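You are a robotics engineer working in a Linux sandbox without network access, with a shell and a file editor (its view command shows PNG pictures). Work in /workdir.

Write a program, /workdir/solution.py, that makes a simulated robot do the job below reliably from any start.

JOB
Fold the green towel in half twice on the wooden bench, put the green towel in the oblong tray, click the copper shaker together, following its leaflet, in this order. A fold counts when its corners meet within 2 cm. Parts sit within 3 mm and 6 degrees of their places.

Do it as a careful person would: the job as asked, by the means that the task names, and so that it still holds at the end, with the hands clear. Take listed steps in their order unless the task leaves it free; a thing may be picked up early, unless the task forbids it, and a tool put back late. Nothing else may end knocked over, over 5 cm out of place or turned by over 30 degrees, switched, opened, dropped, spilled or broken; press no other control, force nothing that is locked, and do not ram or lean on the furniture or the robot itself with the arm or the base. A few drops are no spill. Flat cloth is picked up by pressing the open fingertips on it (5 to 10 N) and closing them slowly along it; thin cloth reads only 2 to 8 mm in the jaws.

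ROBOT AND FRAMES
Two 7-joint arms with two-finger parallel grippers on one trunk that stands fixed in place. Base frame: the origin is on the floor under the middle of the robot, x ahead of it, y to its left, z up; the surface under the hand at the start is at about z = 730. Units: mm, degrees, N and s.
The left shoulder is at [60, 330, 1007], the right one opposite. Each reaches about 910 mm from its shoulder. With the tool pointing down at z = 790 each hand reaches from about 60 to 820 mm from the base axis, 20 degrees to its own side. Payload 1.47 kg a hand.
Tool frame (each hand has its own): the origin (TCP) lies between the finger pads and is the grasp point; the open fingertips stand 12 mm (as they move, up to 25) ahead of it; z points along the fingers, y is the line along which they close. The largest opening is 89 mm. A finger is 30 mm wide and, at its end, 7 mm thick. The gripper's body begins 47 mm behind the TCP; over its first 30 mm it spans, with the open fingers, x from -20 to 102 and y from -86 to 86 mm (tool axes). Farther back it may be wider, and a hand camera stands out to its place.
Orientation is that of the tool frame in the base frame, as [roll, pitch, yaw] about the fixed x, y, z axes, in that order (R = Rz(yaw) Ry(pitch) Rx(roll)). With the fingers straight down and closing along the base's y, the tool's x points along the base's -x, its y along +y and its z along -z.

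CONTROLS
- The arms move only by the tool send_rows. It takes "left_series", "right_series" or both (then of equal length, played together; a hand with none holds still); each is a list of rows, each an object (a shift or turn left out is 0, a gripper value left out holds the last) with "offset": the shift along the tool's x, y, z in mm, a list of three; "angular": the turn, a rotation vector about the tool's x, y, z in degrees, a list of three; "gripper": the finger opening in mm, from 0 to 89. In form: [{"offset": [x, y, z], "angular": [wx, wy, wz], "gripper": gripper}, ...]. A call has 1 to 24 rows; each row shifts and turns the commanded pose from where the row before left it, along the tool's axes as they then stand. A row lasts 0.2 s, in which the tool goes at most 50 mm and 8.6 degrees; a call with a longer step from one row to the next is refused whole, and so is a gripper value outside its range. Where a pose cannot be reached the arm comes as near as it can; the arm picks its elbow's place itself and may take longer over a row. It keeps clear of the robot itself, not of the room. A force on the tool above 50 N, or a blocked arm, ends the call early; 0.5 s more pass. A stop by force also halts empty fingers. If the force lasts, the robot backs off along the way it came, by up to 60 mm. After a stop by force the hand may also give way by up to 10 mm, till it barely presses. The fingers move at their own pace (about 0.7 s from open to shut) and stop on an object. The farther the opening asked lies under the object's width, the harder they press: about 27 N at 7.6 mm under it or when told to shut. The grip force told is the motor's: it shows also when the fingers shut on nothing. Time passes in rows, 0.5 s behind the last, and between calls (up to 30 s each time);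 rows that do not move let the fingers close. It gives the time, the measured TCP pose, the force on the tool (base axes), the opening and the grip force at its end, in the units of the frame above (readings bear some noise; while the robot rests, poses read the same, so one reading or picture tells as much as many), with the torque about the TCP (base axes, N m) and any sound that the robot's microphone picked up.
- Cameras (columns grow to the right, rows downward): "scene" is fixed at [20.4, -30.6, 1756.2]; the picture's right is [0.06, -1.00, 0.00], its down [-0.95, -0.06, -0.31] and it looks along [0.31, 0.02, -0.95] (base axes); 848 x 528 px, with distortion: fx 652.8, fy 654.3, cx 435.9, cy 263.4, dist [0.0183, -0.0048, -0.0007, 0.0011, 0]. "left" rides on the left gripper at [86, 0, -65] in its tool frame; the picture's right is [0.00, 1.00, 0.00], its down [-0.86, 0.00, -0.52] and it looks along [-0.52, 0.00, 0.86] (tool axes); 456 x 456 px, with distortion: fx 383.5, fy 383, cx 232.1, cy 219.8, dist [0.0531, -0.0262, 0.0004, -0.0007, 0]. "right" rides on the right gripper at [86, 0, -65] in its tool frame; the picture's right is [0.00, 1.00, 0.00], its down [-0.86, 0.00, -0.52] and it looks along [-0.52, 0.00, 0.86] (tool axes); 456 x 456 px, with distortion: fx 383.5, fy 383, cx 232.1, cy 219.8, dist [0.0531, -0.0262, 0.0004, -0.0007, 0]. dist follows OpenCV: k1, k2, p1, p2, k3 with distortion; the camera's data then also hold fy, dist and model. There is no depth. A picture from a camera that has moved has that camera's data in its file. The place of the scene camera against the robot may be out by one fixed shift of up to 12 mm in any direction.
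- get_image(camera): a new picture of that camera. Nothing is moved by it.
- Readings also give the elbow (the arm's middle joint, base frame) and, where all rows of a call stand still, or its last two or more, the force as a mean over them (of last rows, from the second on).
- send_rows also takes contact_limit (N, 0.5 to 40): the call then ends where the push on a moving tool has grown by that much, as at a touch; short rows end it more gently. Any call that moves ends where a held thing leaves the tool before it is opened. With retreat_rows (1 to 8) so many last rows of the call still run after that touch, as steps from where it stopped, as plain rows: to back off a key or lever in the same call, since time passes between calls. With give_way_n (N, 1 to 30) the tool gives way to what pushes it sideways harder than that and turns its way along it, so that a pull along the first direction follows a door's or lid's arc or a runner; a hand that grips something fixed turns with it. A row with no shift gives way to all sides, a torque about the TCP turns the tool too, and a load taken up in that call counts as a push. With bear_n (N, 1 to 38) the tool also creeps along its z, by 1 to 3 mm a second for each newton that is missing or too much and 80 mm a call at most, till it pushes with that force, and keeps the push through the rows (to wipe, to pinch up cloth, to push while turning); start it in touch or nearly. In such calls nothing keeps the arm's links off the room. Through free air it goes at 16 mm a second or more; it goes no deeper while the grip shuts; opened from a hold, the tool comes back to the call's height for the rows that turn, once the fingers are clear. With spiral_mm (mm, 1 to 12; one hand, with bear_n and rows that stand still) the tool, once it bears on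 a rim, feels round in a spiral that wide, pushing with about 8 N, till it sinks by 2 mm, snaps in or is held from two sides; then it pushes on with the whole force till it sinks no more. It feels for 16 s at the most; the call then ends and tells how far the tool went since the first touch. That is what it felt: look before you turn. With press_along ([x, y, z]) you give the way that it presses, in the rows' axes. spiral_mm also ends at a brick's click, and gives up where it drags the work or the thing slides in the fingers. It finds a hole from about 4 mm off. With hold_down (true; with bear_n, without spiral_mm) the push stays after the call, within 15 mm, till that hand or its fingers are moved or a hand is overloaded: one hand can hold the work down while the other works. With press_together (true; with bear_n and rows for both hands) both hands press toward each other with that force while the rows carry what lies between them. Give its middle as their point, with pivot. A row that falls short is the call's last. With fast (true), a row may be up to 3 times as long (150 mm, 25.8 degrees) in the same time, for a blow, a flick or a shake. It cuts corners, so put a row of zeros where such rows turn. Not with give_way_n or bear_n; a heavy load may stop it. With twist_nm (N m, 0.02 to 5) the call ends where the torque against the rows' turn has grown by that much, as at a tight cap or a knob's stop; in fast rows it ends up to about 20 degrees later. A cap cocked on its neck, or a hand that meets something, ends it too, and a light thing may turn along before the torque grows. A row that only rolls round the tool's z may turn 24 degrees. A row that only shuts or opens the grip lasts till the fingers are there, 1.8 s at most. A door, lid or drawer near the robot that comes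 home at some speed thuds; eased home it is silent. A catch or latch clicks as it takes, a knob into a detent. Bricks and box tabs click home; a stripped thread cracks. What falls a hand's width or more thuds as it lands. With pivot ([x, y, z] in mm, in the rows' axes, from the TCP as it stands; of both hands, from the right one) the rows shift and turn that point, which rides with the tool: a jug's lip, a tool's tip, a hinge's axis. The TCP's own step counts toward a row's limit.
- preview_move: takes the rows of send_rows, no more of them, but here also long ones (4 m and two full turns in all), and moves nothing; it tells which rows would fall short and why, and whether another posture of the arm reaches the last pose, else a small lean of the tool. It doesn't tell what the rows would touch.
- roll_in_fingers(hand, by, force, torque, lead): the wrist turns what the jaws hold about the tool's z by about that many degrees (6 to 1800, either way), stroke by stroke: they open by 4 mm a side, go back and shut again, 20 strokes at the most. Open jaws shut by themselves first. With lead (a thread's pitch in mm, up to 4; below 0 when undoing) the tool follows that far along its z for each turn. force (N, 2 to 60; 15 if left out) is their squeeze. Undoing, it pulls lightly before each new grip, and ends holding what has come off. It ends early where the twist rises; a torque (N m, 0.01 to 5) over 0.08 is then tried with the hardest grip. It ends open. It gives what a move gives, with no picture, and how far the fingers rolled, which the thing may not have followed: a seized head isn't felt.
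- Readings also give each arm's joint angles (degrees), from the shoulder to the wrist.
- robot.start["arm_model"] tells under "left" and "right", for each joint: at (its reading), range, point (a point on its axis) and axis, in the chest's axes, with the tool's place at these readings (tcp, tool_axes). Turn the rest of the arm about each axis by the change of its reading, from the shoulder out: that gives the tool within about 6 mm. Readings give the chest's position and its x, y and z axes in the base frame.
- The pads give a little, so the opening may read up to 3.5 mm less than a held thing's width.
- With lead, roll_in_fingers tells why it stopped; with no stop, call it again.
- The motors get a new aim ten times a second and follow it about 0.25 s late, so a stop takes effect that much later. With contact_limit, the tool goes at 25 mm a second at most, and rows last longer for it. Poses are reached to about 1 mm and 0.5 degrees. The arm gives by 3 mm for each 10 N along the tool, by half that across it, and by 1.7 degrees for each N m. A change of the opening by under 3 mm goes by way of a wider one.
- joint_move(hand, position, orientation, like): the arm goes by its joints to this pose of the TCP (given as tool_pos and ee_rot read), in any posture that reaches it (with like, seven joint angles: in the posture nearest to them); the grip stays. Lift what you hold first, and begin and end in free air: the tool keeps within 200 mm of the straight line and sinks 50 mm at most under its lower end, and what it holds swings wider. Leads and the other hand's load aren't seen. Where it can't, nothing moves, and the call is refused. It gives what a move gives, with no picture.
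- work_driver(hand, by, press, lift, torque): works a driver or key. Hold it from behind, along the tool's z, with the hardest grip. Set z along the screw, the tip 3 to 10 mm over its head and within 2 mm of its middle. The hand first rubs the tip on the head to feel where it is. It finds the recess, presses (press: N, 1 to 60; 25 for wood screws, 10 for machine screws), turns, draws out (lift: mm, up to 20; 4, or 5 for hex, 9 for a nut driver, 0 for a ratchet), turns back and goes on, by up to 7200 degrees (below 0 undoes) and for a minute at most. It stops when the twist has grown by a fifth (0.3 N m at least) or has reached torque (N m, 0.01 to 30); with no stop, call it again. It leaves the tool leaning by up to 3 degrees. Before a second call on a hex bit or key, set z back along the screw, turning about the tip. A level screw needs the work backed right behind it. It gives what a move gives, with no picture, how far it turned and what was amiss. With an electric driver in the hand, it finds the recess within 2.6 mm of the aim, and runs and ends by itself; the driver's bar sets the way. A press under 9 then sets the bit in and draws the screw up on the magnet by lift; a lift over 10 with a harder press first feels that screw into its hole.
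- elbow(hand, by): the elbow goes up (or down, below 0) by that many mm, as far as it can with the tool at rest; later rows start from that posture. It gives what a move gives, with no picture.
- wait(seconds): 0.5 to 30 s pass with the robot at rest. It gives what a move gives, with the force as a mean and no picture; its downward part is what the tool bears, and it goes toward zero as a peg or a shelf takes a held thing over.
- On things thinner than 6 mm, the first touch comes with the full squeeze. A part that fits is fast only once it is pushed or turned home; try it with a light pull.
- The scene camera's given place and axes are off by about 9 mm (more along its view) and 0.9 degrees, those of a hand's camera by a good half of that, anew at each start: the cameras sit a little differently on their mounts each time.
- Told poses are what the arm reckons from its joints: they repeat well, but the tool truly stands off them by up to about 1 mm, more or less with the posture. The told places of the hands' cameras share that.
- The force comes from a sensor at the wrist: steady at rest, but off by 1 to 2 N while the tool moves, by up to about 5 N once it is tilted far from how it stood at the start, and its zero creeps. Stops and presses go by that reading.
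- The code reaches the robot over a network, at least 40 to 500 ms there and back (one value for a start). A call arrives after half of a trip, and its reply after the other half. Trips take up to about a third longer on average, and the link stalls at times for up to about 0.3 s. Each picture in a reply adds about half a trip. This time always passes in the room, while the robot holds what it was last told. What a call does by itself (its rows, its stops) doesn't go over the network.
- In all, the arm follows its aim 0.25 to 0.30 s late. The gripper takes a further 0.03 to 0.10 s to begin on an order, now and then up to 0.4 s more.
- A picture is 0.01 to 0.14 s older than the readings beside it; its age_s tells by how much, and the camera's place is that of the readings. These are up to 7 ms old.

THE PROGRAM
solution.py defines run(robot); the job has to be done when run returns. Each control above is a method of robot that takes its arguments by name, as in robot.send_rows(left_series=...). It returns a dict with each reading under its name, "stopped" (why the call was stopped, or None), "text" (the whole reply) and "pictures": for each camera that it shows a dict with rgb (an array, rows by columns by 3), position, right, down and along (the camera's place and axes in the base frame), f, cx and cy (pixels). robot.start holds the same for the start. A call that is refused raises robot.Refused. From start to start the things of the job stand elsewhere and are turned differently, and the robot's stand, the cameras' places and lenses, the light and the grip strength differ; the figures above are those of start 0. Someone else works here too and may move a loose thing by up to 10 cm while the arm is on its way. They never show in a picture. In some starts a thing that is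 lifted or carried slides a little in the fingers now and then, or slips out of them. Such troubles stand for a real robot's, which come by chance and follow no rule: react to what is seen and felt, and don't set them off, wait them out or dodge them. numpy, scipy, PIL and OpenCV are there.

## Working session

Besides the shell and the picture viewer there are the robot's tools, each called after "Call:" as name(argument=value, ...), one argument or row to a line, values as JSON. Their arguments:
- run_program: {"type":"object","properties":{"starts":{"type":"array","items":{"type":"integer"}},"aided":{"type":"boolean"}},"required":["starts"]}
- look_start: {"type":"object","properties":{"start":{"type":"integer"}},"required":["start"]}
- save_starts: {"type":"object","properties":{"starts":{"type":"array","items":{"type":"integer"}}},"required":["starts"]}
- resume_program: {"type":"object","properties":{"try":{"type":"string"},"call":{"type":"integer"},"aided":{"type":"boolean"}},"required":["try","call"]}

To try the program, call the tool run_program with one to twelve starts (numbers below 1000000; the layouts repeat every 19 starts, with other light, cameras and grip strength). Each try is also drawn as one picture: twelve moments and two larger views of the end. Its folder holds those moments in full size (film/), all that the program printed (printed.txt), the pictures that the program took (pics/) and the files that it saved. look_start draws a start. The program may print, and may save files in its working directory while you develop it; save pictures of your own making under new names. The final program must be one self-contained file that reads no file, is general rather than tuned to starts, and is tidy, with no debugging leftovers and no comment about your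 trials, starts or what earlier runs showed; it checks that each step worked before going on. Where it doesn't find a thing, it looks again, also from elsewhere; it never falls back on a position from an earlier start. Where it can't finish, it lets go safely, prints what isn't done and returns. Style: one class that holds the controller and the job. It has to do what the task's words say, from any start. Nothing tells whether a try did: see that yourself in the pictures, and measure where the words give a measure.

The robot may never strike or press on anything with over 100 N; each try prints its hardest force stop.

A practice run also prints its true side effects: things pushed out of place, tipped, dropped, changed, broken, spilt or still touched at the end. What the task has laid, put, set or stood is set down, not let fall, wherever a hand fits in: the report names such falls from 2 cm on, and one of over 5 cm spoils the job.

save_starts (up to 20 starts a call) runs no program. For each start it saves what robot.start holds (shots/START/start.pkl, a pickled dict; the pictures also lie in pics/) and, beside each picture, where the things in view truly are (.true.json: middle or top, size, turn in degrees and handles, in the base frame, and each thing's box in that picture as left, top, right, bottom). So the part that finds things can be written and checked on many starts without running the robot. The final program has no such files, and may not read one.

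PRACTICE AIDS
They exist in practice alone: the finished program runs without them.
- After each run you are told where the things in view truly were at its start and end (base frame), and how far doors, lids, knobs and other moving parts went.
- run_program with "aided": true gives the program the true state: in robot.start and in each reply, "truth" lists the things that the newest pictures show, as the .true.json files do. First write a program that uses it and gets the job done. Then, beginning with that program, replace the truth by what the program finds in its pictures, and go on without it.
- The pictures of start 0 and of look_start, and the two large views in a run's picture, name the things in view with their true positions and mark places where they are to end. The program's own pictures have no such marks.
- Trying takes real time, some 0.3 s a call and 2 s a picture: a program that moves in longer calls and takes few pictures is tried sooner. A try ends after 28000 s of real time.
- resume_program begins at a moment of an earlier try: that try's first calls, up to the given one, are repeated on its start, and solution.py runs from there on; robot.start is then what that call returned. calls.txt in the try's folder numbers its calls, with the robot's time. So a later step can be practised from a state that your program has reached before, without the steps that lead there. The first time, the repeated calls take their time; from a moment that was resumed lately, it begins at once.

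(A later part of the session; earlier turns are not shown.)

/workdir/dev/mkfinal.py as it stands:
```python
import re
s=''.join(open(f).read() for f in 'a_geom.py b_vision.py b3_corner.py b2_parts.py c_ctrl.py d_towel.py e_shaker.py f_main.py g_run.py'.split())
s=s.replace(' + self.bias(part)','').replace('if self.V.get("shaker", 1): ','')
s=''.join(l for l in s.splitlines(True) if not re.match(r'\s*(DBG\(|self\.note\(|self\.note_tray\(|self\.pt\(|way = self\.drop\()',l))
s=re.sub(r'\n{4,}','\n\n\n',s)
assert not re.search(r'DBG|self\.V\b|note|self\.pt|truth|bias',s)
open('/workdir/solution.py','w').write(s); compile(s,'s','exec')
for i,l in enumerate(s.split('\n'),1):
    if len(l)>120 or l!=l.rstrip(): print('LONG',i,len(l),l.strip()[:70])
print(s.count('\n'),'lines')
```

View /workdir/my/a.png

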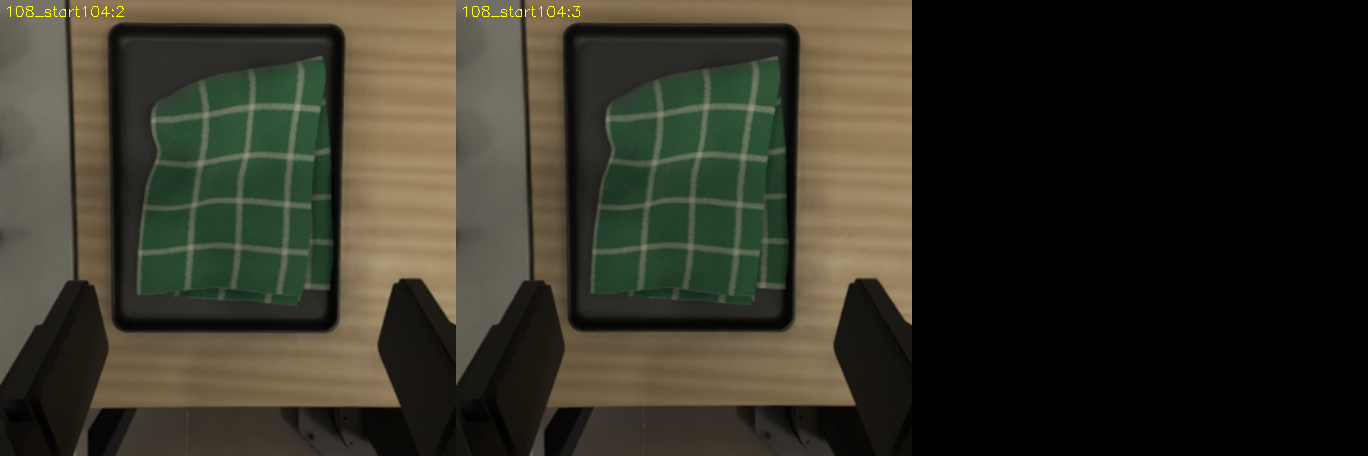

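Call:
resume_program(
  try="104_start104",
  call=150,
  aided=true,
)

```text
start 104: the program ran to its end; ended at 305 s after 11 calls; force stops 0; side effects: none; picture: runs/109_start104/film.png
truly, at the start (base frame, mm): green towel middle [534.0, 84.0, 731.0], its own corners [[697.0, 295.0, 731.0], [397.0, 305.0, 731.0], [378.0, -117.0, 731.0], [678.0, -127.0, 732.0]], 100% lying open; wooden bench top [649.0, -201.0, 730.0], turned 90.0 degrees; shaker boot middle [574.0, -214.0, 739.0], turned 88.0 degrees; shaker tin middle [545.0, -310.0, 774.0], turned -145.0 degrees; strainer middle [430.0, -239.0, 737.0], turned 93.0 degrees; shaker dome middle [692.0, -240.0, 751.0], turned 143.0 degrees; shaker cap middle [414.0, -318.0, 739.0], turned 138.0 degrees; blue box inner wall middle [528.0, -401.0, 731.0], turned to 0.0 degrees (shut 90.0, open 0.0); blue box wall top middle [528.0, -428.0, 731.0], turned to -0.0 degrees (shut 90.0, open 0.0); blue box front wall middle [528.0, -455.0, 731.0], turned to -0.0 degrees (shut 90.0, open 0.0); brandy middle [712.0, -379.0, 739.0], turned -90.0 degrees; blue box left front ear middle [644.0, -454.0, 731.0], turned to -0.0 degrees (shut 90.0, open 0.0); blue box right front ear middle [413.0, -454.0, 731.0], turned to -0.0 degrees (shut 90.0, open 0.0); curacao middle [712.0, -484.0, 739.0], turned -90.0 degrees; blue box middle [528.0, -566.0, 731.0], turned -180.0 degrees; blue box left side middle [644.0, -566.0, 731.0], turned to 0.0 degrees (shut 90.0, open 0.0)
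truly, at the end (base frame, mm): green towel middle [558.0, 395.0, 742.0], its own corners [[455.0, 335.0, 737.0], [463.0, 314.0, 735.0], [466.0, 323.0, 738.0], [453.0, 336.0, 740.0]], 27% lying open; wooden bench top [649.0, -201.0, 730.0], turned 90.0 degrees; tray top [560.0, 409.0, 734.0], turned -90.0 degrees; shaker boot middle [574.0, -214.0, 739.0], turned 88.0 degrees; shaker tin middle [545.0, -310.0, 774.0], turned -145.0 degrees; strainer middle [430.0, -239.0, 737.0], turned 93.0 degrees; shaker dome middle [692.0, -240.0, 751.0], turned 143.0 degrees; shaker cap middle [414.0, -318.0, 739.0], turned 138.0 degrees; oblong tray middle [560.0, 409.0, 740.0], turned -90.0 degrees; green shot cup middle [590.0, 630.0, 758.0], turned 90.0 degrees; blue box right front ear middle [413.0, -454.0, 731.0], turned to -0.0 degrees (shut 90.0, open 0.0); blue box right side middle [413.0, -566.0, 731.0], turned to 0.0 degrees (shut 90.0, open 0.0); yellow shot cup middle [670.0, 630.0, 758.0], turned 90.0 degrees; blue shot cup middle [590.0, 705.0, 758.0], turned 90.0 degrees; blue box front wall middle [528.0, -455.0, 731.0], turned to -0.0 degrees (shut 90.0, open 0.0); blue box wall top middle [528.0, -428.0, 731.0], turned to -0.0 degrees (shut 90.0, open 0.0)
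truly, parts that move: blue box inner wall turns from 90 (shut) to 0 (open) degrees: 0 at the start, 0 to 0 on the way, 0 at the end; blue box wall top turns from 90 (shut) to 0 (open) degrees: -0 at the start, -0 to -0 on the way, -0 at the end; blue box front wall turns from 90 (shut) to 0 (open) degrees: -0 at the start, -0 to -0 on the way, -0 at the end; blue box left front ear turns from 90 (shut) to 0 (open) degrees: -0 at the start, -0 to -0 on the way, -0 at the end; blue box right front ear turns from 90 (shut) to 0 (open) degrees: -0 at the start, -0 to -0 on the way, -0 at the end; blue box left side turns from 90 (shut) to 0 (open) degrees: 0 at the start, 0 to 0 on the way, 0 at the end; blue box right side turns from 90 (shut) to 0 (open) degrees: 0 at the start, 0 to 0 on the way, 0 at the end; blue box right back ear turns from 90 (shut) to 0 (open) degrees: 0 at the start, 0 to 0 on the way, 0 at the end
```

```bash
cd /workdir/dev; python3 mkfinal.py; python3 lint.py ../solution.py; python3 mock.py 32 057 | tail -3; cp ../solution.py final_110.py
```

```text
1287 lines
Stopped, as the tin does not go into its place. Not done: clicking the shaker together.
mock calls 428
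```

Call:
run_program(
  starts=[125,126,127,128,129,130,131,132,133,134,135,136],
)

```text
start 125: the program ran to its end; ended at 415 s after 230 calls; force stops 0; side effects: none; picture: runs/110_start125/film.png
truly, at the start (base frame, mm): green towel middle [455.0, 79.0, 731.0], its own corners [[613.0, 294.0, 731.0], [312.0, 297.0, 731.0], [304.0, -126.0, 731.0], [604.0, -129.0, 732.0]], 100% lying open; wooden bench top [549.0, -201.0, 730.0], turned 90.0 degrees; tray top [468.0, 415.0, 734.0], turned -89.0 degrees; shaker boot middle [399.0, -235.0, 739.0], turned 20.0 degrees; shaker tin middle [576.0, -190.0, 774.0], turned -179.0 degrees; strainer middle [301.0, -185.0, 737.0], turned -153.0 degrees; shaker dome middle [519.0, -306.0, 751.0], turned 52.0 degrees; shaker cap middle [339.0, -308.0, 739.0], turned 168.0 degrees; blue box inner wall middle [428.0, -401.0, 731.0], turned to 0.0 degrees (shut 90.0, open 0.0); blue box wall top middle [428.0, -428.0, 731.0], turned to -0.0 degrees (shut 90.0, open 0.0); oblong tray middle [468.0, 415.0, 740.0], turned -89.0 degrees; blue box front wall middle [428.0, -455.0, 731.0], turned to -0.0 degrees (shut 90.0, open 0.0); shaker leaflet middle [750.0, -113.0, 863.0], turned -90.0 degrees; blue box right front ear middle [313.0, -454.0, 731.0], turned to -0.0 degrees (shut 90.0, open 0.0); brandy middle [612.0, -380.0, 739.0], turned -90.0 degrees; blue box left front ear middle [544.0, -454.0, 731.0], turned to -0.0 degrees (shut 90.0, open 0.0)
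truly, at the end (base frame, mm): green towel middle [470.0, 424.0, 741.0], its own corners [[369.0, 359.0, 737.0], [372.0, 365.0, 735.0], [374.0, 351.0, 744.0], [367.0, 351.0, 737.0]], 25% lying open; wooden bench top [549.0, -201.0, 730.0], turned 90.0 degrees; tray top [468.0, 417.0, 734.0], turned -89.0 degrees; shaker boot middle [401.0, -234.0, 739.0], turned 20.0 degrees; shaker tin middle [402.0, -234.0, 778.0], turned 176.0 degrees; shaker dome middle [402.0, -234.0, 833.0], turned 51.0 degrees; shaker cap middle [402.0, -234.0, 854.0], turned 168.0 degrees; blue box right front ear middle [313.0, -454.0, 731.0], turned to -0.0 degrees (shut 90.0, open 0.0); blue box right side middle [313.0, -566.0, 731.0], turned to 0.0 degrees (shut 90.0, open 0.0); blue box front wall middle [428.0, -455.0, 731.0], turned to -0.0 degrees (shut 90.0, open 0.0); blue box wall top middle [428.0, -428.0, 731.0], turned to -0.0 degrees (shut 90.0, open 0.0); blue box inner wall middle [428.0, -401.0, 731.0], turned to 0.0 degrees (shut 90.0, open 0.0); ring handle middle [405.0, 630.0, 760.0], turned 90.0 degrees; blue box middle [428.0, -566.0, 731.0], turned -180.0 degrees; oblong tray middle [468.0, 417.0, 740.0], turned -89.0 degrees; blue box right back ear middle [313.0, -676.0, 731.0], turned to 0.0 degrees (shut 90.0, open 0.0)
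truly, parts that move: blue box inner wall turns from 90 (shut) to 0 (open) degrees: 0 at the start, 0 to 0 on the way, 0 at the end; blue box wall top turns from 90 (shut) to 0 (open) degrees: -0 at the start, -0 to -0 on the way, -0 at the end; blue box front wall turns from 90 (shut) to 0 (open) degrees: -0 at the start, -0 to -0 on the way, -0 at the end; blue box right front ear turns from 90 (shut) to 0 (open) degrees: -0 at the start, -0 to -0 on the way, -0 at the end; blue box left front ear turns from 90 (shut) to 0 (open) degrees: -0 at the start, -0 to -0 on the way, -0 at the end; blue box right side turns from 90 (shut) to 0 (open) degrees: 0 at the start, 0 to 0 on the way, 0 at the end; blue box right back ear turns from 90 (shut) to 0 (open) degrees: 0 at the start, 0 to 0 on the way, 0 at the end; blue box back wall turns from 90 (shut) to 0 (open) degrees: -0 at the start, -0 to -0 on the way, -0 at the end

start 126: the program ran to its end; ended at 440 s after 237 calls; force stops 0; side effects: none; picture: runs/110_start126/film.png
truly, at the start (base frame, mm): green towel middle [628.0, -33.0, 731.0], its own corners [[782.0, 183.0, 731.0], [483.0, 182.0, 731.0], [481.0, -240.0, 731.0], [780.0, -237.0, 737.0]], 100% lying open; wooden bench top [699.0, -301.0, 730.0], turned 90.0 degrees; tray top [627.0, 312.0, 734.0], turned -92.0 degrees; shaker boot middle [593.0, -330.0, 739.0], turned -48.0 degrees; shaker tin middle [471.0, -272.0, 774.0], turned -22.0 degrees; strainer middle [492.0, -374.0, 737.0], turned 16.0 degrees; shaker dome middle [708.0, -354.0, 751.0], turned 151.0 degrees; shaker cap middle [629.0, -421.0, 739.0], turned -102.0 degrees; blue box right front ear middle [463.0, -554.0, 731.0], turned to -0.0 degrees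 (shut 90.0, open 0.0); blue box inner wall middle [578.0, -501.0, 731.0], turned to 0.0 degrees (shut 90.0, open 0.0); blue box wall top middle [578.0, -528.0, 731.0], turned to -0.0 degrees (shut 90.0, open 0.0); blue box front wall middle [578.0, -555.0, 731.0], turned to -0.0 degrees (shut 90.0, open 0.0); blue box right side middle [463.0, -666.0, 731.0], turned to 0.0 degrees (shut 90.0, open 0.0)
truly, at the end (base frame, mm): green towel middle [630.0, 313.0, 742.0], its own corners [[522.0, 254.0, 737.0], [526.0, 255.0, 735.0], [527.0, 256.0, 743.0], [521.0, 254.0, 739.0]], 24% lying open; wooden bench top [699.0, -301.0, 730.0], turned 90.0 degrees; tray top [627.0, 312.0, 734.0], turned -92.0 degrees; shaker boot middle [596.0, -329.0, 739.0], turned -48.0 degrees; shaker tin middle [597.0, -328.0, 778.0], turned -21.0 degrees; shaker dome middle [597.0, -328.0, 833.0], turned 152.0 degrees; shaker cap middle [597.0, -328.0, 853.0], turned -103.0 degrees; blue box right front ear middle [463.0, -554.0, 731.0], turned to -0.0 degrees (shut 90.0, open 0.0); ring handle middle [555.0, 530.0, 760.0], turned 90.0 degrees; blue box right side middle [463.0, -666.0, 731.0], turned to 0.0 degrees (shut 90.0, open 0.0); blue box inner wall middle [578.0, -501.0, 731.0], turned to 0.0 degrees (shut 90.0, open 0.0); blue box wall top middle [578.0, -528.0, 731.0], turned to -0.0 degrees (shut 90.0, open 0.0); blue box front wall middle [578.0, -555.0, 731.0], turned to -0.0 degrees (shut 90.0, open 0.0)
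truly, parts that move: blue box right front ear turns from 90 (shut) to 0 (open) degrees: -0 at the start, -0 to -0 on the way, -0 at the end; blue box inner wall turns from 90 (shut) to 0 (open) degrees: 0 at the start, 0 to 0 on the way, 0 at the end; blue box wall top turns from 90 (shut) to 0 (open) degrees: -0 at the start, -0 to -0 on the way, -0 at the end; blue box front wall turns from 90 (shut) to 0 (open) degrees: -0 at the start, -0 to -0 on the way, -0 at the end; blue box right side turns from 90 (shut) to 0 (open) degrees: 0 at the start, 0 to 0 on the way, 0 at the end; blue box left front ear turns from 90 (shut) to 0 (open) degrees: -0 at the start, -0 to -0 on the way, -0 at the end; blue box left side turns from 90 (shut) to 0 (open) degrees: 0 at the start, 0 to 0 on the way, 0 at the end

start 127: the program ran to its end; ended at 410 s after 223 calls; force stops 0; side effects: none; picture: runs/110_start127/film.png
truly, at the start (base frame, mm): green towel middle [610.0, -12.0, 731.0], its own corners [[770.0, 201.0, 731.0], [470.0, 207.0, 731.0], [457.0, -215.0, 731.0], [757.0, -221.0, 732.0]], 100% lying open; wooden bench top [699.0, -301.0, 730.0], turned 90.0 degrees; tray top [557.0, 325.0, 734.0], turned -92.0 degrees; shaker boot middle [616.0, -306.0, 739.0], turned -133.0 degrees; shaker tin middle [642.0, -427.0, 774.0], turned -113.0 degrees; strainer middle [518.0, -366.0, 737.0], turned -82.0 degrees; shaker dome middle [738.0, -314.0, 751.0], turned 172.0 degrees; shaker cap middle [448.0, -403.0, 739.0], turned 95.0 degrees; blue box right front ear middle [463.0, -554.0, 731.0], turned to -0.0 degrees (shut 90.0, open 0.0); blue box inner wall middle [578.0, -501.0, 731.0], turned to 0.0 degrees (shut 90.0, open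 0.0); blue box wall top middle [578.0, -528.0, 731.0], turned to -0.0 degrees (shut 90.0, open 0.0); blue box front wall middle [578.0, -555.0, 731.0], turned to -0.0 degrees (shut 90.0, open 0.0); blue box right side middle [463.0, -666.0, 731.0], turned to 0.0 degrees (shut 90.0, open 0.0); oblong tray middle [557.0, 325.0, 740.0], turned -92.0 degrees; blue box left front ear middle [694.0, -554.0, 731.0], turned to -0.0 degrees (shut 90.0, open 0.0); blue box middle [578.0, -666.0, 731.0], turned -180.0 degrees
truly, at the end (base frame, mm): green towel middle [560.0, 329.0, 741.0], its own corners [[458.0, 265.0, 736.0], [458.0, 271.0, 735.0], [461.0, 262.0, 741.0], [452.0, 266.0, 739.0]], 24% lying open; wooden bench top [699.0, -301.0, 730.0], turned 90.0 degrees; tray top [557.0, 325.0, 734.0], turned -92.0 degrees; shaker boot middle [620.0, -305.0, 739.0], turned -135.0 degrees; shaker tin middle [621.0, -305.0, 778.0], turned -113.0 degrees; shaker dome middle [621.0, -305.0, 833.0], turned 172.0 degrees; shaker cap middle [621.0, -305.0, 854.0], turned 95.0 degrees; blue box right front ear middle [463.0, -554.0, 731.0], turned to -0.0 degrees (shut 90.0, open 0.0); ring handle middle [555.0, 530.0, 760.0], turned 90.0 degrees; blue box right side middle [463.0, -666.0, 731.0], turned to 0.0 degrees (shut 90.0, open 0.0); blue box inner wall middle [578.0, -501.0, 731.0], turned to 0.0 degrees (shut 90.0, open 0.0); cover ring middle [555.0, 605.0, 736.0], turned 90.0 degrees; blue box wall top middle [578.0, -528.0, 731.0], turned to -0.0 degrees (shut 90.0, open 0.0); blue box front wall middle [578.0, -555.0, 731.0], turned to -0.0 degrees (shut 90.0, open 0.0); oblong tray middle [557.0, 325.0, 740.0], turned -92.0 degrees
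truly, parts that move: blue box right front ear turns from 90 (shut) to 0 (open) degrees: -0 at the start, -0 to -0 on the way, -0 at the end; blue box inner wall turns from 90 (shut) to 0 (open) degrees: 0 at the start, 0 to 0 on the way, 0 at the end; blue box wall top turns from 90 (shut) to 0 (open) degrees: -0 at the start, -0 to -0 on the way, -0 at the end; blue box front wall turns from 90 (shut) to 0 (open) degrees: -0 at the start, -0 to -0 on the way, -0 at the end; blue box right side turns from 90 (shut) to 0 (open) degrees: 0 at the start, 0 to 0 on the way, 0 at the end; blue box left front ear turns from 90 (shut) to 0 (open) degrees: -0 at the start, -0 to -0 on the way, -0 at the end; blue box left side turns from 90 (shut) to 0 (open) degrees: 0 at the start, 0 to 0 on the way, 0 at the end

start 128: the program ran to its end; ended at 440 s after 236 calls; force stops 0; side effects: none; picture: runs/110_start128/film.png
truly, at the start (base frame, mm): green towel middle [457.0, 92.0, 731.0], its own corners [[616.0, 305.0, 731.0], [316.0, 311.0, 731.0], [305.0, -112.0, 731.0], [604.0, -117.0, 732.0]], 100% lying open; wooden bench top [549.0, -201.0, 730.0], turned 90.0 degrees; tray top [491.0, 415.0, 734.0], turned -89.0 degrees; shaker boot middle [418.0, -222.0, 739.0], turned -20.0 degrees; shaker tin middle [519.0, -294.0, 774.0], turned 166.0 degrees; strainer middle [425.0, -321.0, 737.0], turned 69.0 degrees; shaker dome middle [523.0, -195.0, 751.0], turned -98.0 degrees; shaker cap middle [303.0, -345.0, 739.0], turned -48.0 degrees; blue box inner wall middle [428.0, -401.0, 731.0], turned to 0.0 degrees (shut 90.0, open 0.0); blue box wall top middle [428.0, -428.0, 731.0], turned to -0.0 degrees (shut 90.0, open 0.0); blue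 box front wall middle [428.0, -455.0, 731.0], turned to -0.0 degrees (shut 90.0, open 0.0); blue box left front ear middle [544.0, -454.0, 731.0], turned to -0.0 degrees (shut 90.0, open 0.0); shaker leaflet middle [721.0, -86.0, 863.0], turned -90.0 degrees; brandy middle [612.0, -380.0, 739.0], turned -90.0 degrees; blue box right front ear middle [313.0, -454.0, 731.0], turned to -0.0 degrees (shut 90.0, open 0.0); curacao middle [612.0, -485.0, 739.0], turned -90.0 degrees
truly, at the end (base frame, mm): green towel middle [492.0, 413.0, 740.0], its own corners [[389.0, 347.0, 736.0], [392.0, 345.0, 735.0], [399.0, 345.0, 742.0], [384.0, 348.0, 738.0]], 26% lying open; wooden bench top [549.0, -201.0, 730.0], turned 90.0 degrees; tray top [491.0, 415.0, 734.0], turned -89.0 degrees; shaker boot middle [421.0, -222.0, 739.0], turned -19.0 degrees; shaker tin middle [422.0, -221.0, 778.0], turned 166.0 degrees; shaker dome middle [422.0, -221.0, 833.0], turned -98.0 degrees; shaker cap middle [422.0, -221.0, 853.0], turned -48.0 degrees; blue box right front ear middle [313.0, -454.0, 731.0], turned to -0.0 degrees (shut 90.0, open 0.0); blue box right side middle [313.0, -566.0, 731.0], turned to 0.0 degrees (shut 90.0, open 0.0); blue box front wall middle [428.0, -455.0, 731.0], turned to -0.0 degrees (shut 90.0, open 0.0); blue box wall top middle [428.0, -428.0, 731.0], turned to -0.0 degrees (shut 90.0, open 0.0); blue box inner wall middle [428.0, -401.0, 731.0], turned to 0.0 degrees (shut 90.0, open 0.0); ring handle middle [405.0, 630.0, 760.0], turned 90.0 degrees; blue box middle [428.0, -566.0, 731.0], turned -180.0 degrees; oblong tray middle [491.0, 415.0, 740.0], turned -89.0 degrees; blue box right back ear middle [313.0, -676.0, 731.0], turned to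 0.0 degrees (shut 90.0, open 0.0)
truly, parts that move: blue box inner wall turns from 90 (shut) to 0 (open) degrees: 0 at the start, 0 to 0 on the way, 0 at the end; blue box wall top turns from 90 (shut) to 0 (open) degrees: -0 at the start, -0 to -0 on the way, -0 at the end; blue box front wall turns from 90 (shut) to 0 (open) degrees: -0 at the start, -0 to -0 on the way, -0 at the end; blue box left front ear turns from 90 (shut) to 0 (open) degrees: -0 at the start, -0 to -0 on the way, -0 at the end; blue box right front ear turns from 90 (shut) to 0 (open) degrees: -0 at the start, -0 to -0 on the way, -0 at the end; blue box right side turns from 90 (shut) to 0 (open) degrees: 0 at the start, 0 to 0 on the way, 0 at the end; blue box right back ear turns from 90 (shut) to 0 (open) degrees: 0 at the start, 0 to 0 on the way, 0 at the end; blue box back wall turns from 90 (shut) to 0 (open) degrees: -0 at the start, -0 to -0 on the way, -0 at the end

start 129: the program ran to its end; ended at 447 s after 218 calls; force stops 0; side effects: none; picture: runs/110_start129/film.png
truly, at the start (base frame, mm): green towel middle [585.0, 38.0, 731.0], its own corners [[743.0, 253.0, 731.0], [443.0, 256.0, 731.0], [434.0, -167.0, 731.0], [734.0, -170.0, 732.0]], 100% lying open; wooden bench top [649.0, -251.0, 730.0], turned 90.0 degrees; tray top [575.0, 367.0, 734.0], turned -90.0 degrees; shaker boot middle [668.0, -314.0, 739.0], turned 39.0 degrees; shaker tin middle [548.0, -342.0, 774.0], turned -168.0 degrees; strainer middle [408.0, -224.0, 737.0], turned 83.0 degrees; shaker dome middle [670.0, -219.0, 751.0], turned 97.0 degrees; shaker cap middle [475.0, -356.0, 739.0], turned -156.0 degrees; blue box inner wall middle [528.0, -451.0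, 731.0], turned to 0.0 degrees (shut 90.0, open 0.0); blue box right front ear middle [413.0, -504.0, 731.0], turned to -0.0 degrees (shut 90.0, open 0.0); blue box wall top middle [528.0, -478.0, 731.0], turned to -0.0 degrees (shut 90.0, open 0.0); blue box front wall middle [528.0, -505.0, 731.0], turned to -0.0 degrees (shut 90.0, open 0.0)
truly, at the end (base frame, mm): green towel middle [576.0, 371.0, 740.0], its own corners [[469.0, 307.0, 736.0], [474.0, 309.0, 735.0], [479.0, 305.0, 743.0], [472.0, 305.0, 740.0]], 25% lying open; wooden bench top [649.0, -251.0, 730.0], turned 90.0 degrees; tray top [576.0, 370.0, 734.0], turned -91.0 degrees; shaker boot middle [670.0, -314.0, 739.0], turned 39.0 degrees; shaker tin middle [671.0, -314.0, 778.0], turned -168.0 degrees; shaker dome middle [671.0, -314.0, 833.0], turned 97.0 degrees; shaker cap middle [671.0, -314.0, 853.0], turned -158.0 degrees; blue box right front ear middle [413.0, -504.0, 731.0], turned to -0.0 degrees (shut 90.0, open 0.0); blue box right side middle [413.0, -616.0, 731.0], turned to 0.0 degrees (shut 90.0, open 0.0); ring handle middle [505.0, 580.0, 760.0], turned 90.0 degrees; blue box wall top middle [528.0, -478.0, 731.0], turned to -0.0 degrees (shut 90.0, open 0.0); blue box inner wall middle [528.0, -451.0, 731.0], turned to 0.0 degrees (shut 90.0, open 0.0); blue box front wall middle [528.0, -505.0, 731.0], turned to -0.0 degrees (shut 90.0, open 0.0); cover ring middle [505.0, 655.0, 736.0], turned 90.0 degrees; blue box middle [528.0, -616.0, 731.0], turned -180.0 degrees; blue box right back ear middle [413.0, -726.0, 731.0], turned to 0.0 degrees (shut 90.0, open 0.0)
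truly, parts that move: blue box inner wall turns from 90 (shut) to 0 (open) degrees: 0 at the start, 0 to 0 on the way, 0 at the end; blue box right front ear turns from 90 (shut) to 0 (open) degrees: -0 at the start, -0 to -0 on the way, -0 at the end; blue box wall top turns from 90 (shut) to 0 (open) degrees: -0 at the start, -0 to -0 on the way, -0 at the end; blue box front wall turns from 90 (shut) to 0 (open) degrees: -0 at the start, -0 to -0 on the way, -0 at the end; blue box right side turns from 90 (shut) to 0 (open) degrees: 0 at the start, 0 to 0 on the way, 0 at the end; blue box right back ear turns from 90 (shut) to 0 (open) degrees: 0 at the start, 0 to 0 on the way, 0 at the end; blue box left front ear turns from 90 (shut) to 0 (open) degrees: -0 at the start, -0 to -0 on the way, -0 at the end; blue box left side turns from 90 (shut) to 0 (open) degrees: 0 at the start, 0 to 0 on the way, 0 at the end

start 130: the program ran to its end; ended at 388 s after 224 calls; force stops 0; side effects: none; picture: runs/110_start130/film.png
truly, at the start (base frame, mm): green towel middle [505.0, 129.0, 731.0], its own corners [[662.0, 344.0, 731.0], [362.0, 347.0, 731.0], [354.0, -76.0, 731.0], [654.0, -79.0, 732.0]], 100% lying open; wooden bench top [599.0, -151.0, 730.0], turned 90.0 degrees; tray top [550.0, 451.0, 734.0], turned -90.0 degrees; shaker boot middle [472.0, -175.0, 739.0], turned 39.0 degrees; shaker tin middle [456.0, -278.0, 774.0], turned 164.0 degrees; strainer middle [360.0, -131.0, 737.0], turned -27.0 degrees; shaker dome middle [626.0, -163.0, 751.0], turned 150.0 degrees; shaker cap middle [634.0, -247.0, 739.0], turned -128.0 degrees; blue box inner wall middle [478.0, -351.0, 731.0], turned to 0.0 degrees (shut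 90.0, open 0.0); blue box wall top middle [478.0, -378.0, 731.0], turned to -0.0 degrees (shut 90.0, open 0.0); blue box front wall middle [478.0, -405.0, 731.0], turned to -0.0 degrees (shut 90.0, open 0.0); blue box right front ear middle [363.0, -404.0, 731.0], turned to -0.0 degrees (shut 90.0, open 0.0); brandy middle [662.0, -329.0, 739.0], turned -90.0 degrees; oblong tray middle [550.0, 451.0, 740.0], turned -90.0 degrees; blue box left front ear middle [594.0, -404.0, 731.0], turned to -0.0 degrees (shut 90.0, open 0.0); shaker leaflet middle [799.0, -35.0, 863.0], turned -90.0 degrees
truly, at the end (base frame, mm): green towel middle [553.0, 458.0, 741.0], its own corners [[446.0, 396.0, 737.0], [453.0, 397.0, 735.0], [453.0, 393.0, 743.0], [448.0, 391.0, 737.0]], 25% lying open; wooden bench top [599.0, -151.0, 730.0], turned 90.0 degrees; tray top [550.0, 453.0, 734.0], turned -91.0 degrees; shaker boot middle [474.0, -173.0, 739.0], turned 40.0 degrees; shaker tin middle [475.0, -173.0, 778.0], turned 164.0 degrees; shaker dome middle [475.0, -173.0, 833.0], turned 150.0 degrees; shaker cap middle [475.0, -173.0, 853.0], turned -128.0 degrees; blue box right side middle [363.0, -516.0, 731.0], turned to 0.0 degrees (shut 90.0, open 0.0); blue box right front ear middle [363.0, -404.0, 731.0], turned to -0.0 degrees (shut 90.0, open 0.0); blue box right back ear middle [363.0, -626.0, 731.0], turned to 0.0 degrees (shut 90.0, open 0.0); blue box middle [478.0, -516.0, 731.0], turned -180.0 degrees; blue box front wall middle [478.0, -405.0, 731.0], turned to -0.0 degrees (shut 90.0, open 0.0); blue box wall top middle [478.0, -378.0, 731.0], turned to -0.0 degrees (shut 90.0, open 0.0); blue box inner wall middle [478.0, -351.0, 731.0], turned to 0.0 degrees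 (shut 90.0, open 0.0); ring handle middle [455.0, 680.0, 760.0], turned 90.0 degrees; blue box back wall middle [478.0, -627.0, 731.0], turned to -0.0 degrees (shut 90.0, open 0.0)
truly, parts that move: blue box inner wall turns from 90 (shut) to 0 (open) degrees: 0 at the start, 0 to 0 on the way, 0 at the end; blue box wall top turns from 90 (shut) to 0 (open) degrees: -0 at the start, -0 to -0 on the way, -0 at the end; blue box front wall turns from 90 (shut) to 0 (open) degrees: -0 at the start, -0 to -0 on the way, -0 at the end; blue box right front ear turns from 90 (shut) to 0 (open) degrees: -0 at the start, -0 to -0 on the way, -0 at the end; blue box left front ear turns from 90 (shut) to 0 (open) degrees: -0 at the start, -0 to -0 on the way, -0 at the end; blue box right side turns from 90 (shut) to 0 (open) degrees: 0 at the start, 0 to 0 on the way, 0 at the end; blue box right back ear turns from 90 (shut) to 0 (open) degrees: 0 at the start, 0 to 0 on the way, 0 at the end; blue box back wall turns from 90 (shut) to 0 (open) degrees: -0 at the start, -0 to -0 on the way, -0 at the end

start 131: the program ran to its end; ended at 577 s after 300 calls; force stops 0; side effects: none; picture: runs/110_start131/film.png
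truly, at the start (base frame, mm): green towel middle [568.0, -44.0, 731.0], its own corners [[721.0, 174.0, 731.0], [421.0, 170.0, 731.0], [422.0, -253.0, 731.0], [722.0, -248.0, 732.0]], 100% lying open; wooden bench top [699.0, -301.0, 730.0], turned 90.0 degrees; tray top [625.0, 328.0, 734.0], turned -89.0 degrees; shaker boot middle [447.0, -424.0, 739.0], turned -21.0 degrees; shaker tin middle [736.0, -310.0, 774.0], turned 73.0 degrees; strainer middle [454.0, -289.0, 737.0], turned -71.0 degrees; shaker dome middle [568.0, -296.0, 751.0], turned -158.0 degrees; shaker cap middle [533.0, -380.0, 739.0], turned 162.0 degrees; blue box inner wall middle [578.0, -501.0, 731.0], turned to 0.0 degrees (shut 90.0, open 0.0); blue box right front ear middle [462.0, -554.0, 731.0], turned to -0.0 degrees (shut 90.0, open 0.0); blue box wall top middle [578.0, -528.0, 731.0], turned to -0.0 degrees (shut 90.0, open 0.0); blue box front wall middle [578.0, -556.0, 731.0], turned to -0.0 degrees (shut 90.0, open 0.0); blue box right side middle [462.0, -666.0, 731.0], turned to 0.0 degrees (shut 90.0, open 0.0); blue box left front ear middle [694.0, -554.0, 731.0], turned to -0.0 degrees (shut 90.0, open 0.0)
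truly, at the end (base frame, mm): green towel middle [628.0, 332.0, 741.0], its own corners [[528.0, 267.0, 737.0], [530.0, 268.0, 735.0], [529.0, 264.0, 742.0], [524.0, 265.0, 739.0]], 25% lying open; wooden bench top [699.0, -301.0, 730.0], turned 90.0 degrees; tray top [625.0, 328.0, 734.0], turned -89.0 degrees; shaker boot middle [450.0, -424.0, 739.0], turned -21.0 degrees; shaker tin middle [451.0, -424.0, 778.0], turned -175.0 degrees; shaker dome middle [451.0, -424.0, 833.0], turned -154.0 degrees; shaker cap middle [452.0, -424.0, 854.0], turned 163.0 degrees; blue box right front ear middle [462.0, -554.0, 732.0], turned to -0.0 degrees (shut 90.0, open 0.0); ring handle middle [555.0, 530.0, 760.0], turned 90.0 degrees; blue box right side middle [462.0, -666.0, 732.0], turned to -0.0 degrees (shut 90.0, open 0.0); blue box inner wall middle [578.0, -501.0, 731.0], turned to -0.0 degrees (shut 90.0, open 0.0); blue box wall top middle [578.0, -528.0, 732.0], turned to -0.0 degrees (shut 90.0, open 0.0); cover ring middle [555.0, 605.0, 736.0], turned 90.0 degrees; blue box front wall middle [578.0, -556.0, 732.0], turned to -0.0 degrees (shut 90.0, open 0.0)
truly, parts that move: blue box inner wall turns from 90 (shut) to 0 (open) degrees: 0 at the start, 0 to 0 on the way, -0 at the end; blue box right front ear turns from 90 (shut) to 0 (open) degrees: -0 at the start, -0 to -0 on the way, -0 at the end; blue box wall top turns from 90 (shut) to 0 (open) degrees: -0 at the start, -0 to -0 on the way, -0 at the end; blue box front wall turns from 90 (shut) to 0 (open) degrees: -0 at the start, -0 to -0 on the way, -0 at the end; blue box right side turns from 90 (shut) to 0 (open) degrees: 0 at the start, 0 to 0 on the way, -0 at the end; blue box left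 front ear turns from 90 (shut) to 0 (open) degrees: -0 at the start, -0 to -0 on the way, 0 at the end; blue box left side turns from 90 (shut) to 0 (open) degrees: 0 at the start, 0 to 0 on the way, 0 at the end; blue box right back ear turns from 90 (shut) to 0 (open) degrees: 0 at the start, 0 to 0 on the way, 0 at the end

start 132: the program ran to its end; ended at 472 s after 225 calls; force stops 0; side effects: none; picture: runs/110_start132/film.png
truly, at the start (base frame, mm): green towel middle [543.0, 72.0, 731.0], its own corners [[708.0, 281.0, 731.0], [409.0, 295.0, 731.0], [385.0, -127.0, 731.0], [684.0, -141.0, 732.0]], 100% lying open; wooden bench top [649.0, -201.0, 730.0], turned 90.0 degrees; shaker boot middle [648.0, -273.0, 739.0], turned 91.0 degrees; shaker tin middle [570.0, -189.0, 774.0], turned 19.0 degrees; strainer middle [557.0, -331.0, 737.0], turned 17.0 degrees; shaker dome middle [436.0, -205.0, 751.0], turned 147.0 degrees; shaker cap middle [453.0, -335.0, 739.0], turned -124.0 degrees; blue box right front ear middle [413.0, -454.0, 731.0], turned to -0.0 degrees (shut 90.0, open 0.0); blue box inner wall middle [528.0, -401.0, 731.0], turned to 0.0 degrees (shut 90.0, open 0.0); blue box wall top middle [528.0, -428.0, 731.0], turned to -0.0 degrees (shut 90.0, open 0.0); blue box front wall middle [528.0, -455.0, 731.0], turned to -0.0 degrees (shut 90.0, open 0.0); oblong tray middle [513.0, 420.0, 740.0], turned -86.0 degrees; blue box right side middle [413.0, -566.0, 731.0], turned to 0.0 degrees (shut 90.0, open 0.0); blue box left front ear middle [644.0, -454.0, 731.0], turned to -0.0 degrees (shut 90.0, open 0.0); blue box middle [528.0, -566.0, 731.0], turned -180.0 degrees; brandy middle [712.0, -379.0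, 739.0], turned -90.0 degrees
truly, at the end (base frame, mm): green towel middle [512.0, 422.0, 742.0], its own corners [[410.0, 351.0, 737.0], [415.0, 351.0, 735.0], [421.0, 355.0, 741.0], [422.0, 348.0, 739.0]], 23% lying open; wooden bench top [649.0, -201.0, 730.0], turned 90.0 degrees; tray top [513.0, 420.0, 734.0], turned -86.0 degrees; shaker boot middle [652.0, -274.0, 739.0], turned 91.0 degrees; shaker tin middle [653.0, -274.0, 778.0], turned 19.0 degrees; shaker dome middle [653.0, -274.0, 833.0], turned 147.0 degrees; shaker cap middle [653.0, -274.0, 854.0], turned -124.0 degrees; blue box right front ear middle [413.0, -454.0, 731.0], turned to -0.0 degrees (shut 90.0, open 0.0); blue box right side middle [413.0, -566.0, 731.0], turned to 0.0 degrees (shut 90.0, open 0.0); oblong tray middle [513.0, 420.0, 740.0], turned -86.0 degrees; blue box front wall middle [528.0, -455.0, 731.0], turned to -0.0 degrees (shut 90.0, open 0.0); blue box wall top middle [528.0, -428.0, 731.0], turned to -0.0 degrees (shut 90.0, open 0.0); ring handle middle [505.0, 630.0, 760.0], turned 90.0 degrees; blue box right back ear middle [413.0, -676.0, 731.0], turned to 0.0 degrees (shut 90.0, open 0.0); blue box inner wall middle [528.0, -401.0, 731.0], turned to 0.0 degrees (shut 90.0, open 0.0); blue box middle [528.0, -566.0, 731.0], turned -180.0 degrees
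truly, parts that move: blue box right front ear turns from 90 (shut) to 0 (open) degrees: -0 at the start, -0 to -0 on the way, -0 at the end; blue box inner wall turns from 90 (shut) to 0 (open) degrees: 0 at the start, 0 to 0 on the way, 0 at the end; blue box wall top turns from 90 (shut) to 0 (open) degrees: -0 at the start, -0 to -0 on the way, -0 at the end; blue box front wall turns from 90 (shut) to 0 (open) degrees: -0 at the start, -0 to -0 on the way, -0 at the end; blue box right side turns from 90 (shut) to 0 (open) degrees: 0 at the start, 0 to 0 on the way, 0 at the end; blue box left front ear turns from 90 (shut) to 0 (open) degrees: -0 at the start, -0 to -0 on the way, -0 at the end; blue box back wall turns from 90 (shut) to 0 (open) degrees: -0 at the start, -0 to -0 on the way, -0 at the end; blue box right back ear turns from 90 (shut) to 0 (open) degrees: 0 at the start, 0 to 0 on the way, 0 at the end

start 133: the program ran to its end; ended at 358 s after 207 calls; force stops 0; side effects: none; picture: runs/110_start133/film.png
truly, at the start (base frame, mm): green towel middle [405.0, 29.0, 731.0], its own corners [[563.0, 244.0, 731.0], [262.0, 247.0, 731.0], [254.0, -176.0, 731.0], [554.0, -179.0, 732.0]], 100% lying open; wooden bench top [499.0, -251.0, 730.0], turned 90.0 degrees; tray top [375.0, 375.0, 734.0], turned -90.0 degrees; shaker boot middle [414.0, -257.0, 739.0], turned 8.0 degrees; shaker tin middle [443.0, -345.0, 774.0], turned -84.0 degrees; strainer middle [294.0, -267.0, 737.0], turned 77.0 degrees; shaker dome middle [514.0, -225.0, 751.0], turned 74.0 degrees; shaker cap middle [264.0, -369.0, 739.0], turned -141.0 degrees; shaker leaflet middle [702.0, -170.0, 863.0], turned -90.0 degrees; blue box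 inner wall middle [378.0, -451.0, 731.0], turned to 0.0 degrees (shut 90.0, open 0.0); blue box wall top middle [378.0, -478.0, 731.0], turned to -0.0 degrees (shut 90.0, open 0.0); blue box front wall middle [378.0, -505.0, 731.0], turned to -0.0 degrees (shut 90.0, open 0.0); brandy middle [562.0, -430.0, 739.0], turned -90.0 degrees; blue box left front ear middle [494.0, -504.0, 731.0], turned to -0.0 degrees (shut 90.0, open 0.0); blue box right side middle [263.0, -616.0, 731.0], turned to 0.0 degrees (shut 90.0, open 0.0); oblong tray middle [375.0, 375.0, 740.0], turned -90.0 degrees
truly, at the end (base frame, mm): green towel middle [377.0, 373.0, 741.0], its own corners [[273.0, 312.0, 737.0], [276.0, 313.0, 735.0], [276.0, 313.0, 743.0], [269.0, 311.0, 738.0]], 24% lying open; wooden bench top [499.0, -251.0, 730.0], turned 90.0 degrees; tray top [375.0, 375.0, 734.0], turned -90.0 degrees; shaker boot middle [417.0, -256.0, 739.0], turned 9.0 degrees; shaker tin middle [417.0, -256.0, 778.0], turned -84.0 degrees; shaker dome middle [417.0, -256.0, 833.0], turned 75.0 degrees; shaker cap middle [417.0, -256.0, 853.0], turned -142.0 degrees; ring handle middle [355.0, 580.0, 760.0], turned 90.0 degrees; blue box right front ear middle [263.0, -504.0, 731.0], turned to -0.0 degrees (shut 90.0, open 0.0); blue box wall top middle [378.0, -478.0, 731.0], turned to -0.0 degrees (shut 90.0, open 0.0); blue box inner wall middle [378.0, -451.0, 731.0], turned to 0.0 degrees (shut 90.0, open 0.0); blue box front wall middle [378.0, -505.0, 731.0], turned to -0.0 degrees (shut 90.0, open 0.0); oblong tray middle [375.0, 375.0, 740.0], turned -90.0 degrees; green shot cup middle [440.0, 580.0, 758.0], turned 90.0 degrees; blue box right side middle [263.0, -616.0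, 731.0], turned to 0.0 degrees (shut 90.0, open 0.0); blue box middle [378.0, -616.0, 731.0], turned -180.0 degrees
truly, parts that move: blue box inner wall turns from 90 (shut) to 0 (open) degrees: 0 at the start, 0 to 0 on the way, 0 at the end; blue box wall top turns from 90 (shut) to 0 (open) degrees: -0 at the start, -0 to -0 on the way, -0 at the end; blue box front wall turns from 90 (shut) to 0 (open) degrees: -0 at the start, -0 to -0 on the way, -0 at the end; blue box left front ear turns from 90 (shut) to 0 (open) degrees: -0 at the start, -0 to -0 on the way, -0 at the end; blue box right side turns from 90 (shut) to 0 (open) degrees: 0 at the start, 0 to 0 on the way, 0 at the end; blue box left side turns from 90 (shut) to 0 (open) degrees: 0 at the start, 0 to 0 on the way, 0 at the end; blue box right front ear turns from 90 (shut) to 0 (open) degrees: -0 at the start, -0 to -0 on the way, -0 at the end

start 134: the program ran to its end; ended at 508 s after 243 calls; force stops 0; side effects: none; picture: runs/110_start134/film.png
truly, at the start (base frame, mm): green towel middle [537.0, 38.0, 731.0], its own corners [[690.0, 255.0, 731.0], [391.0, 253.0, 731.0], [390.0, -170.0, 731.0], [690.0, -167.0, 732.0]], 100% lying open; wooden bench top [649.0, -251.0, 730.0], turned 90.0 degrees; tray top [541.0, 354.0, 734.0], turned -89.0 degrees; shaker boot middle [499.0, -355.0, 739.0], turned -81.0 degrees; shaker tin middle [654.0, -279.0, 774.0], turned 81.0 degrees; strainer middle [495.0, -266.0, 737.0], turned -5.0 degrees; shaker dome middle [405.0, -268.0, 751.0], turned -80.0 degrees; shaker cap middle [381.0, -362.0, 739.0], turned -176.0 degrees; oblong tray middle [541.0, 354.0, 740.0], turned -89.0 degrees; blue box right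 front ear middle [412.0, -504.0, 731.0], turned to -0.0 degrees (shut 90.0, open 0.0); blue box inner wall middle [528.0, -451.0, 731.0], turned to 0.0 degrees (shut 90.0, open 0.0); blue box wall top middle [528.0, -478.0, 731.0], turned to -0.0 degrees (shut 90.0, open 0.0); blue box front wall middle [528.0, -506.0, 731.0], turned to -0.0 degrees (shut 90.0, open 0.0)
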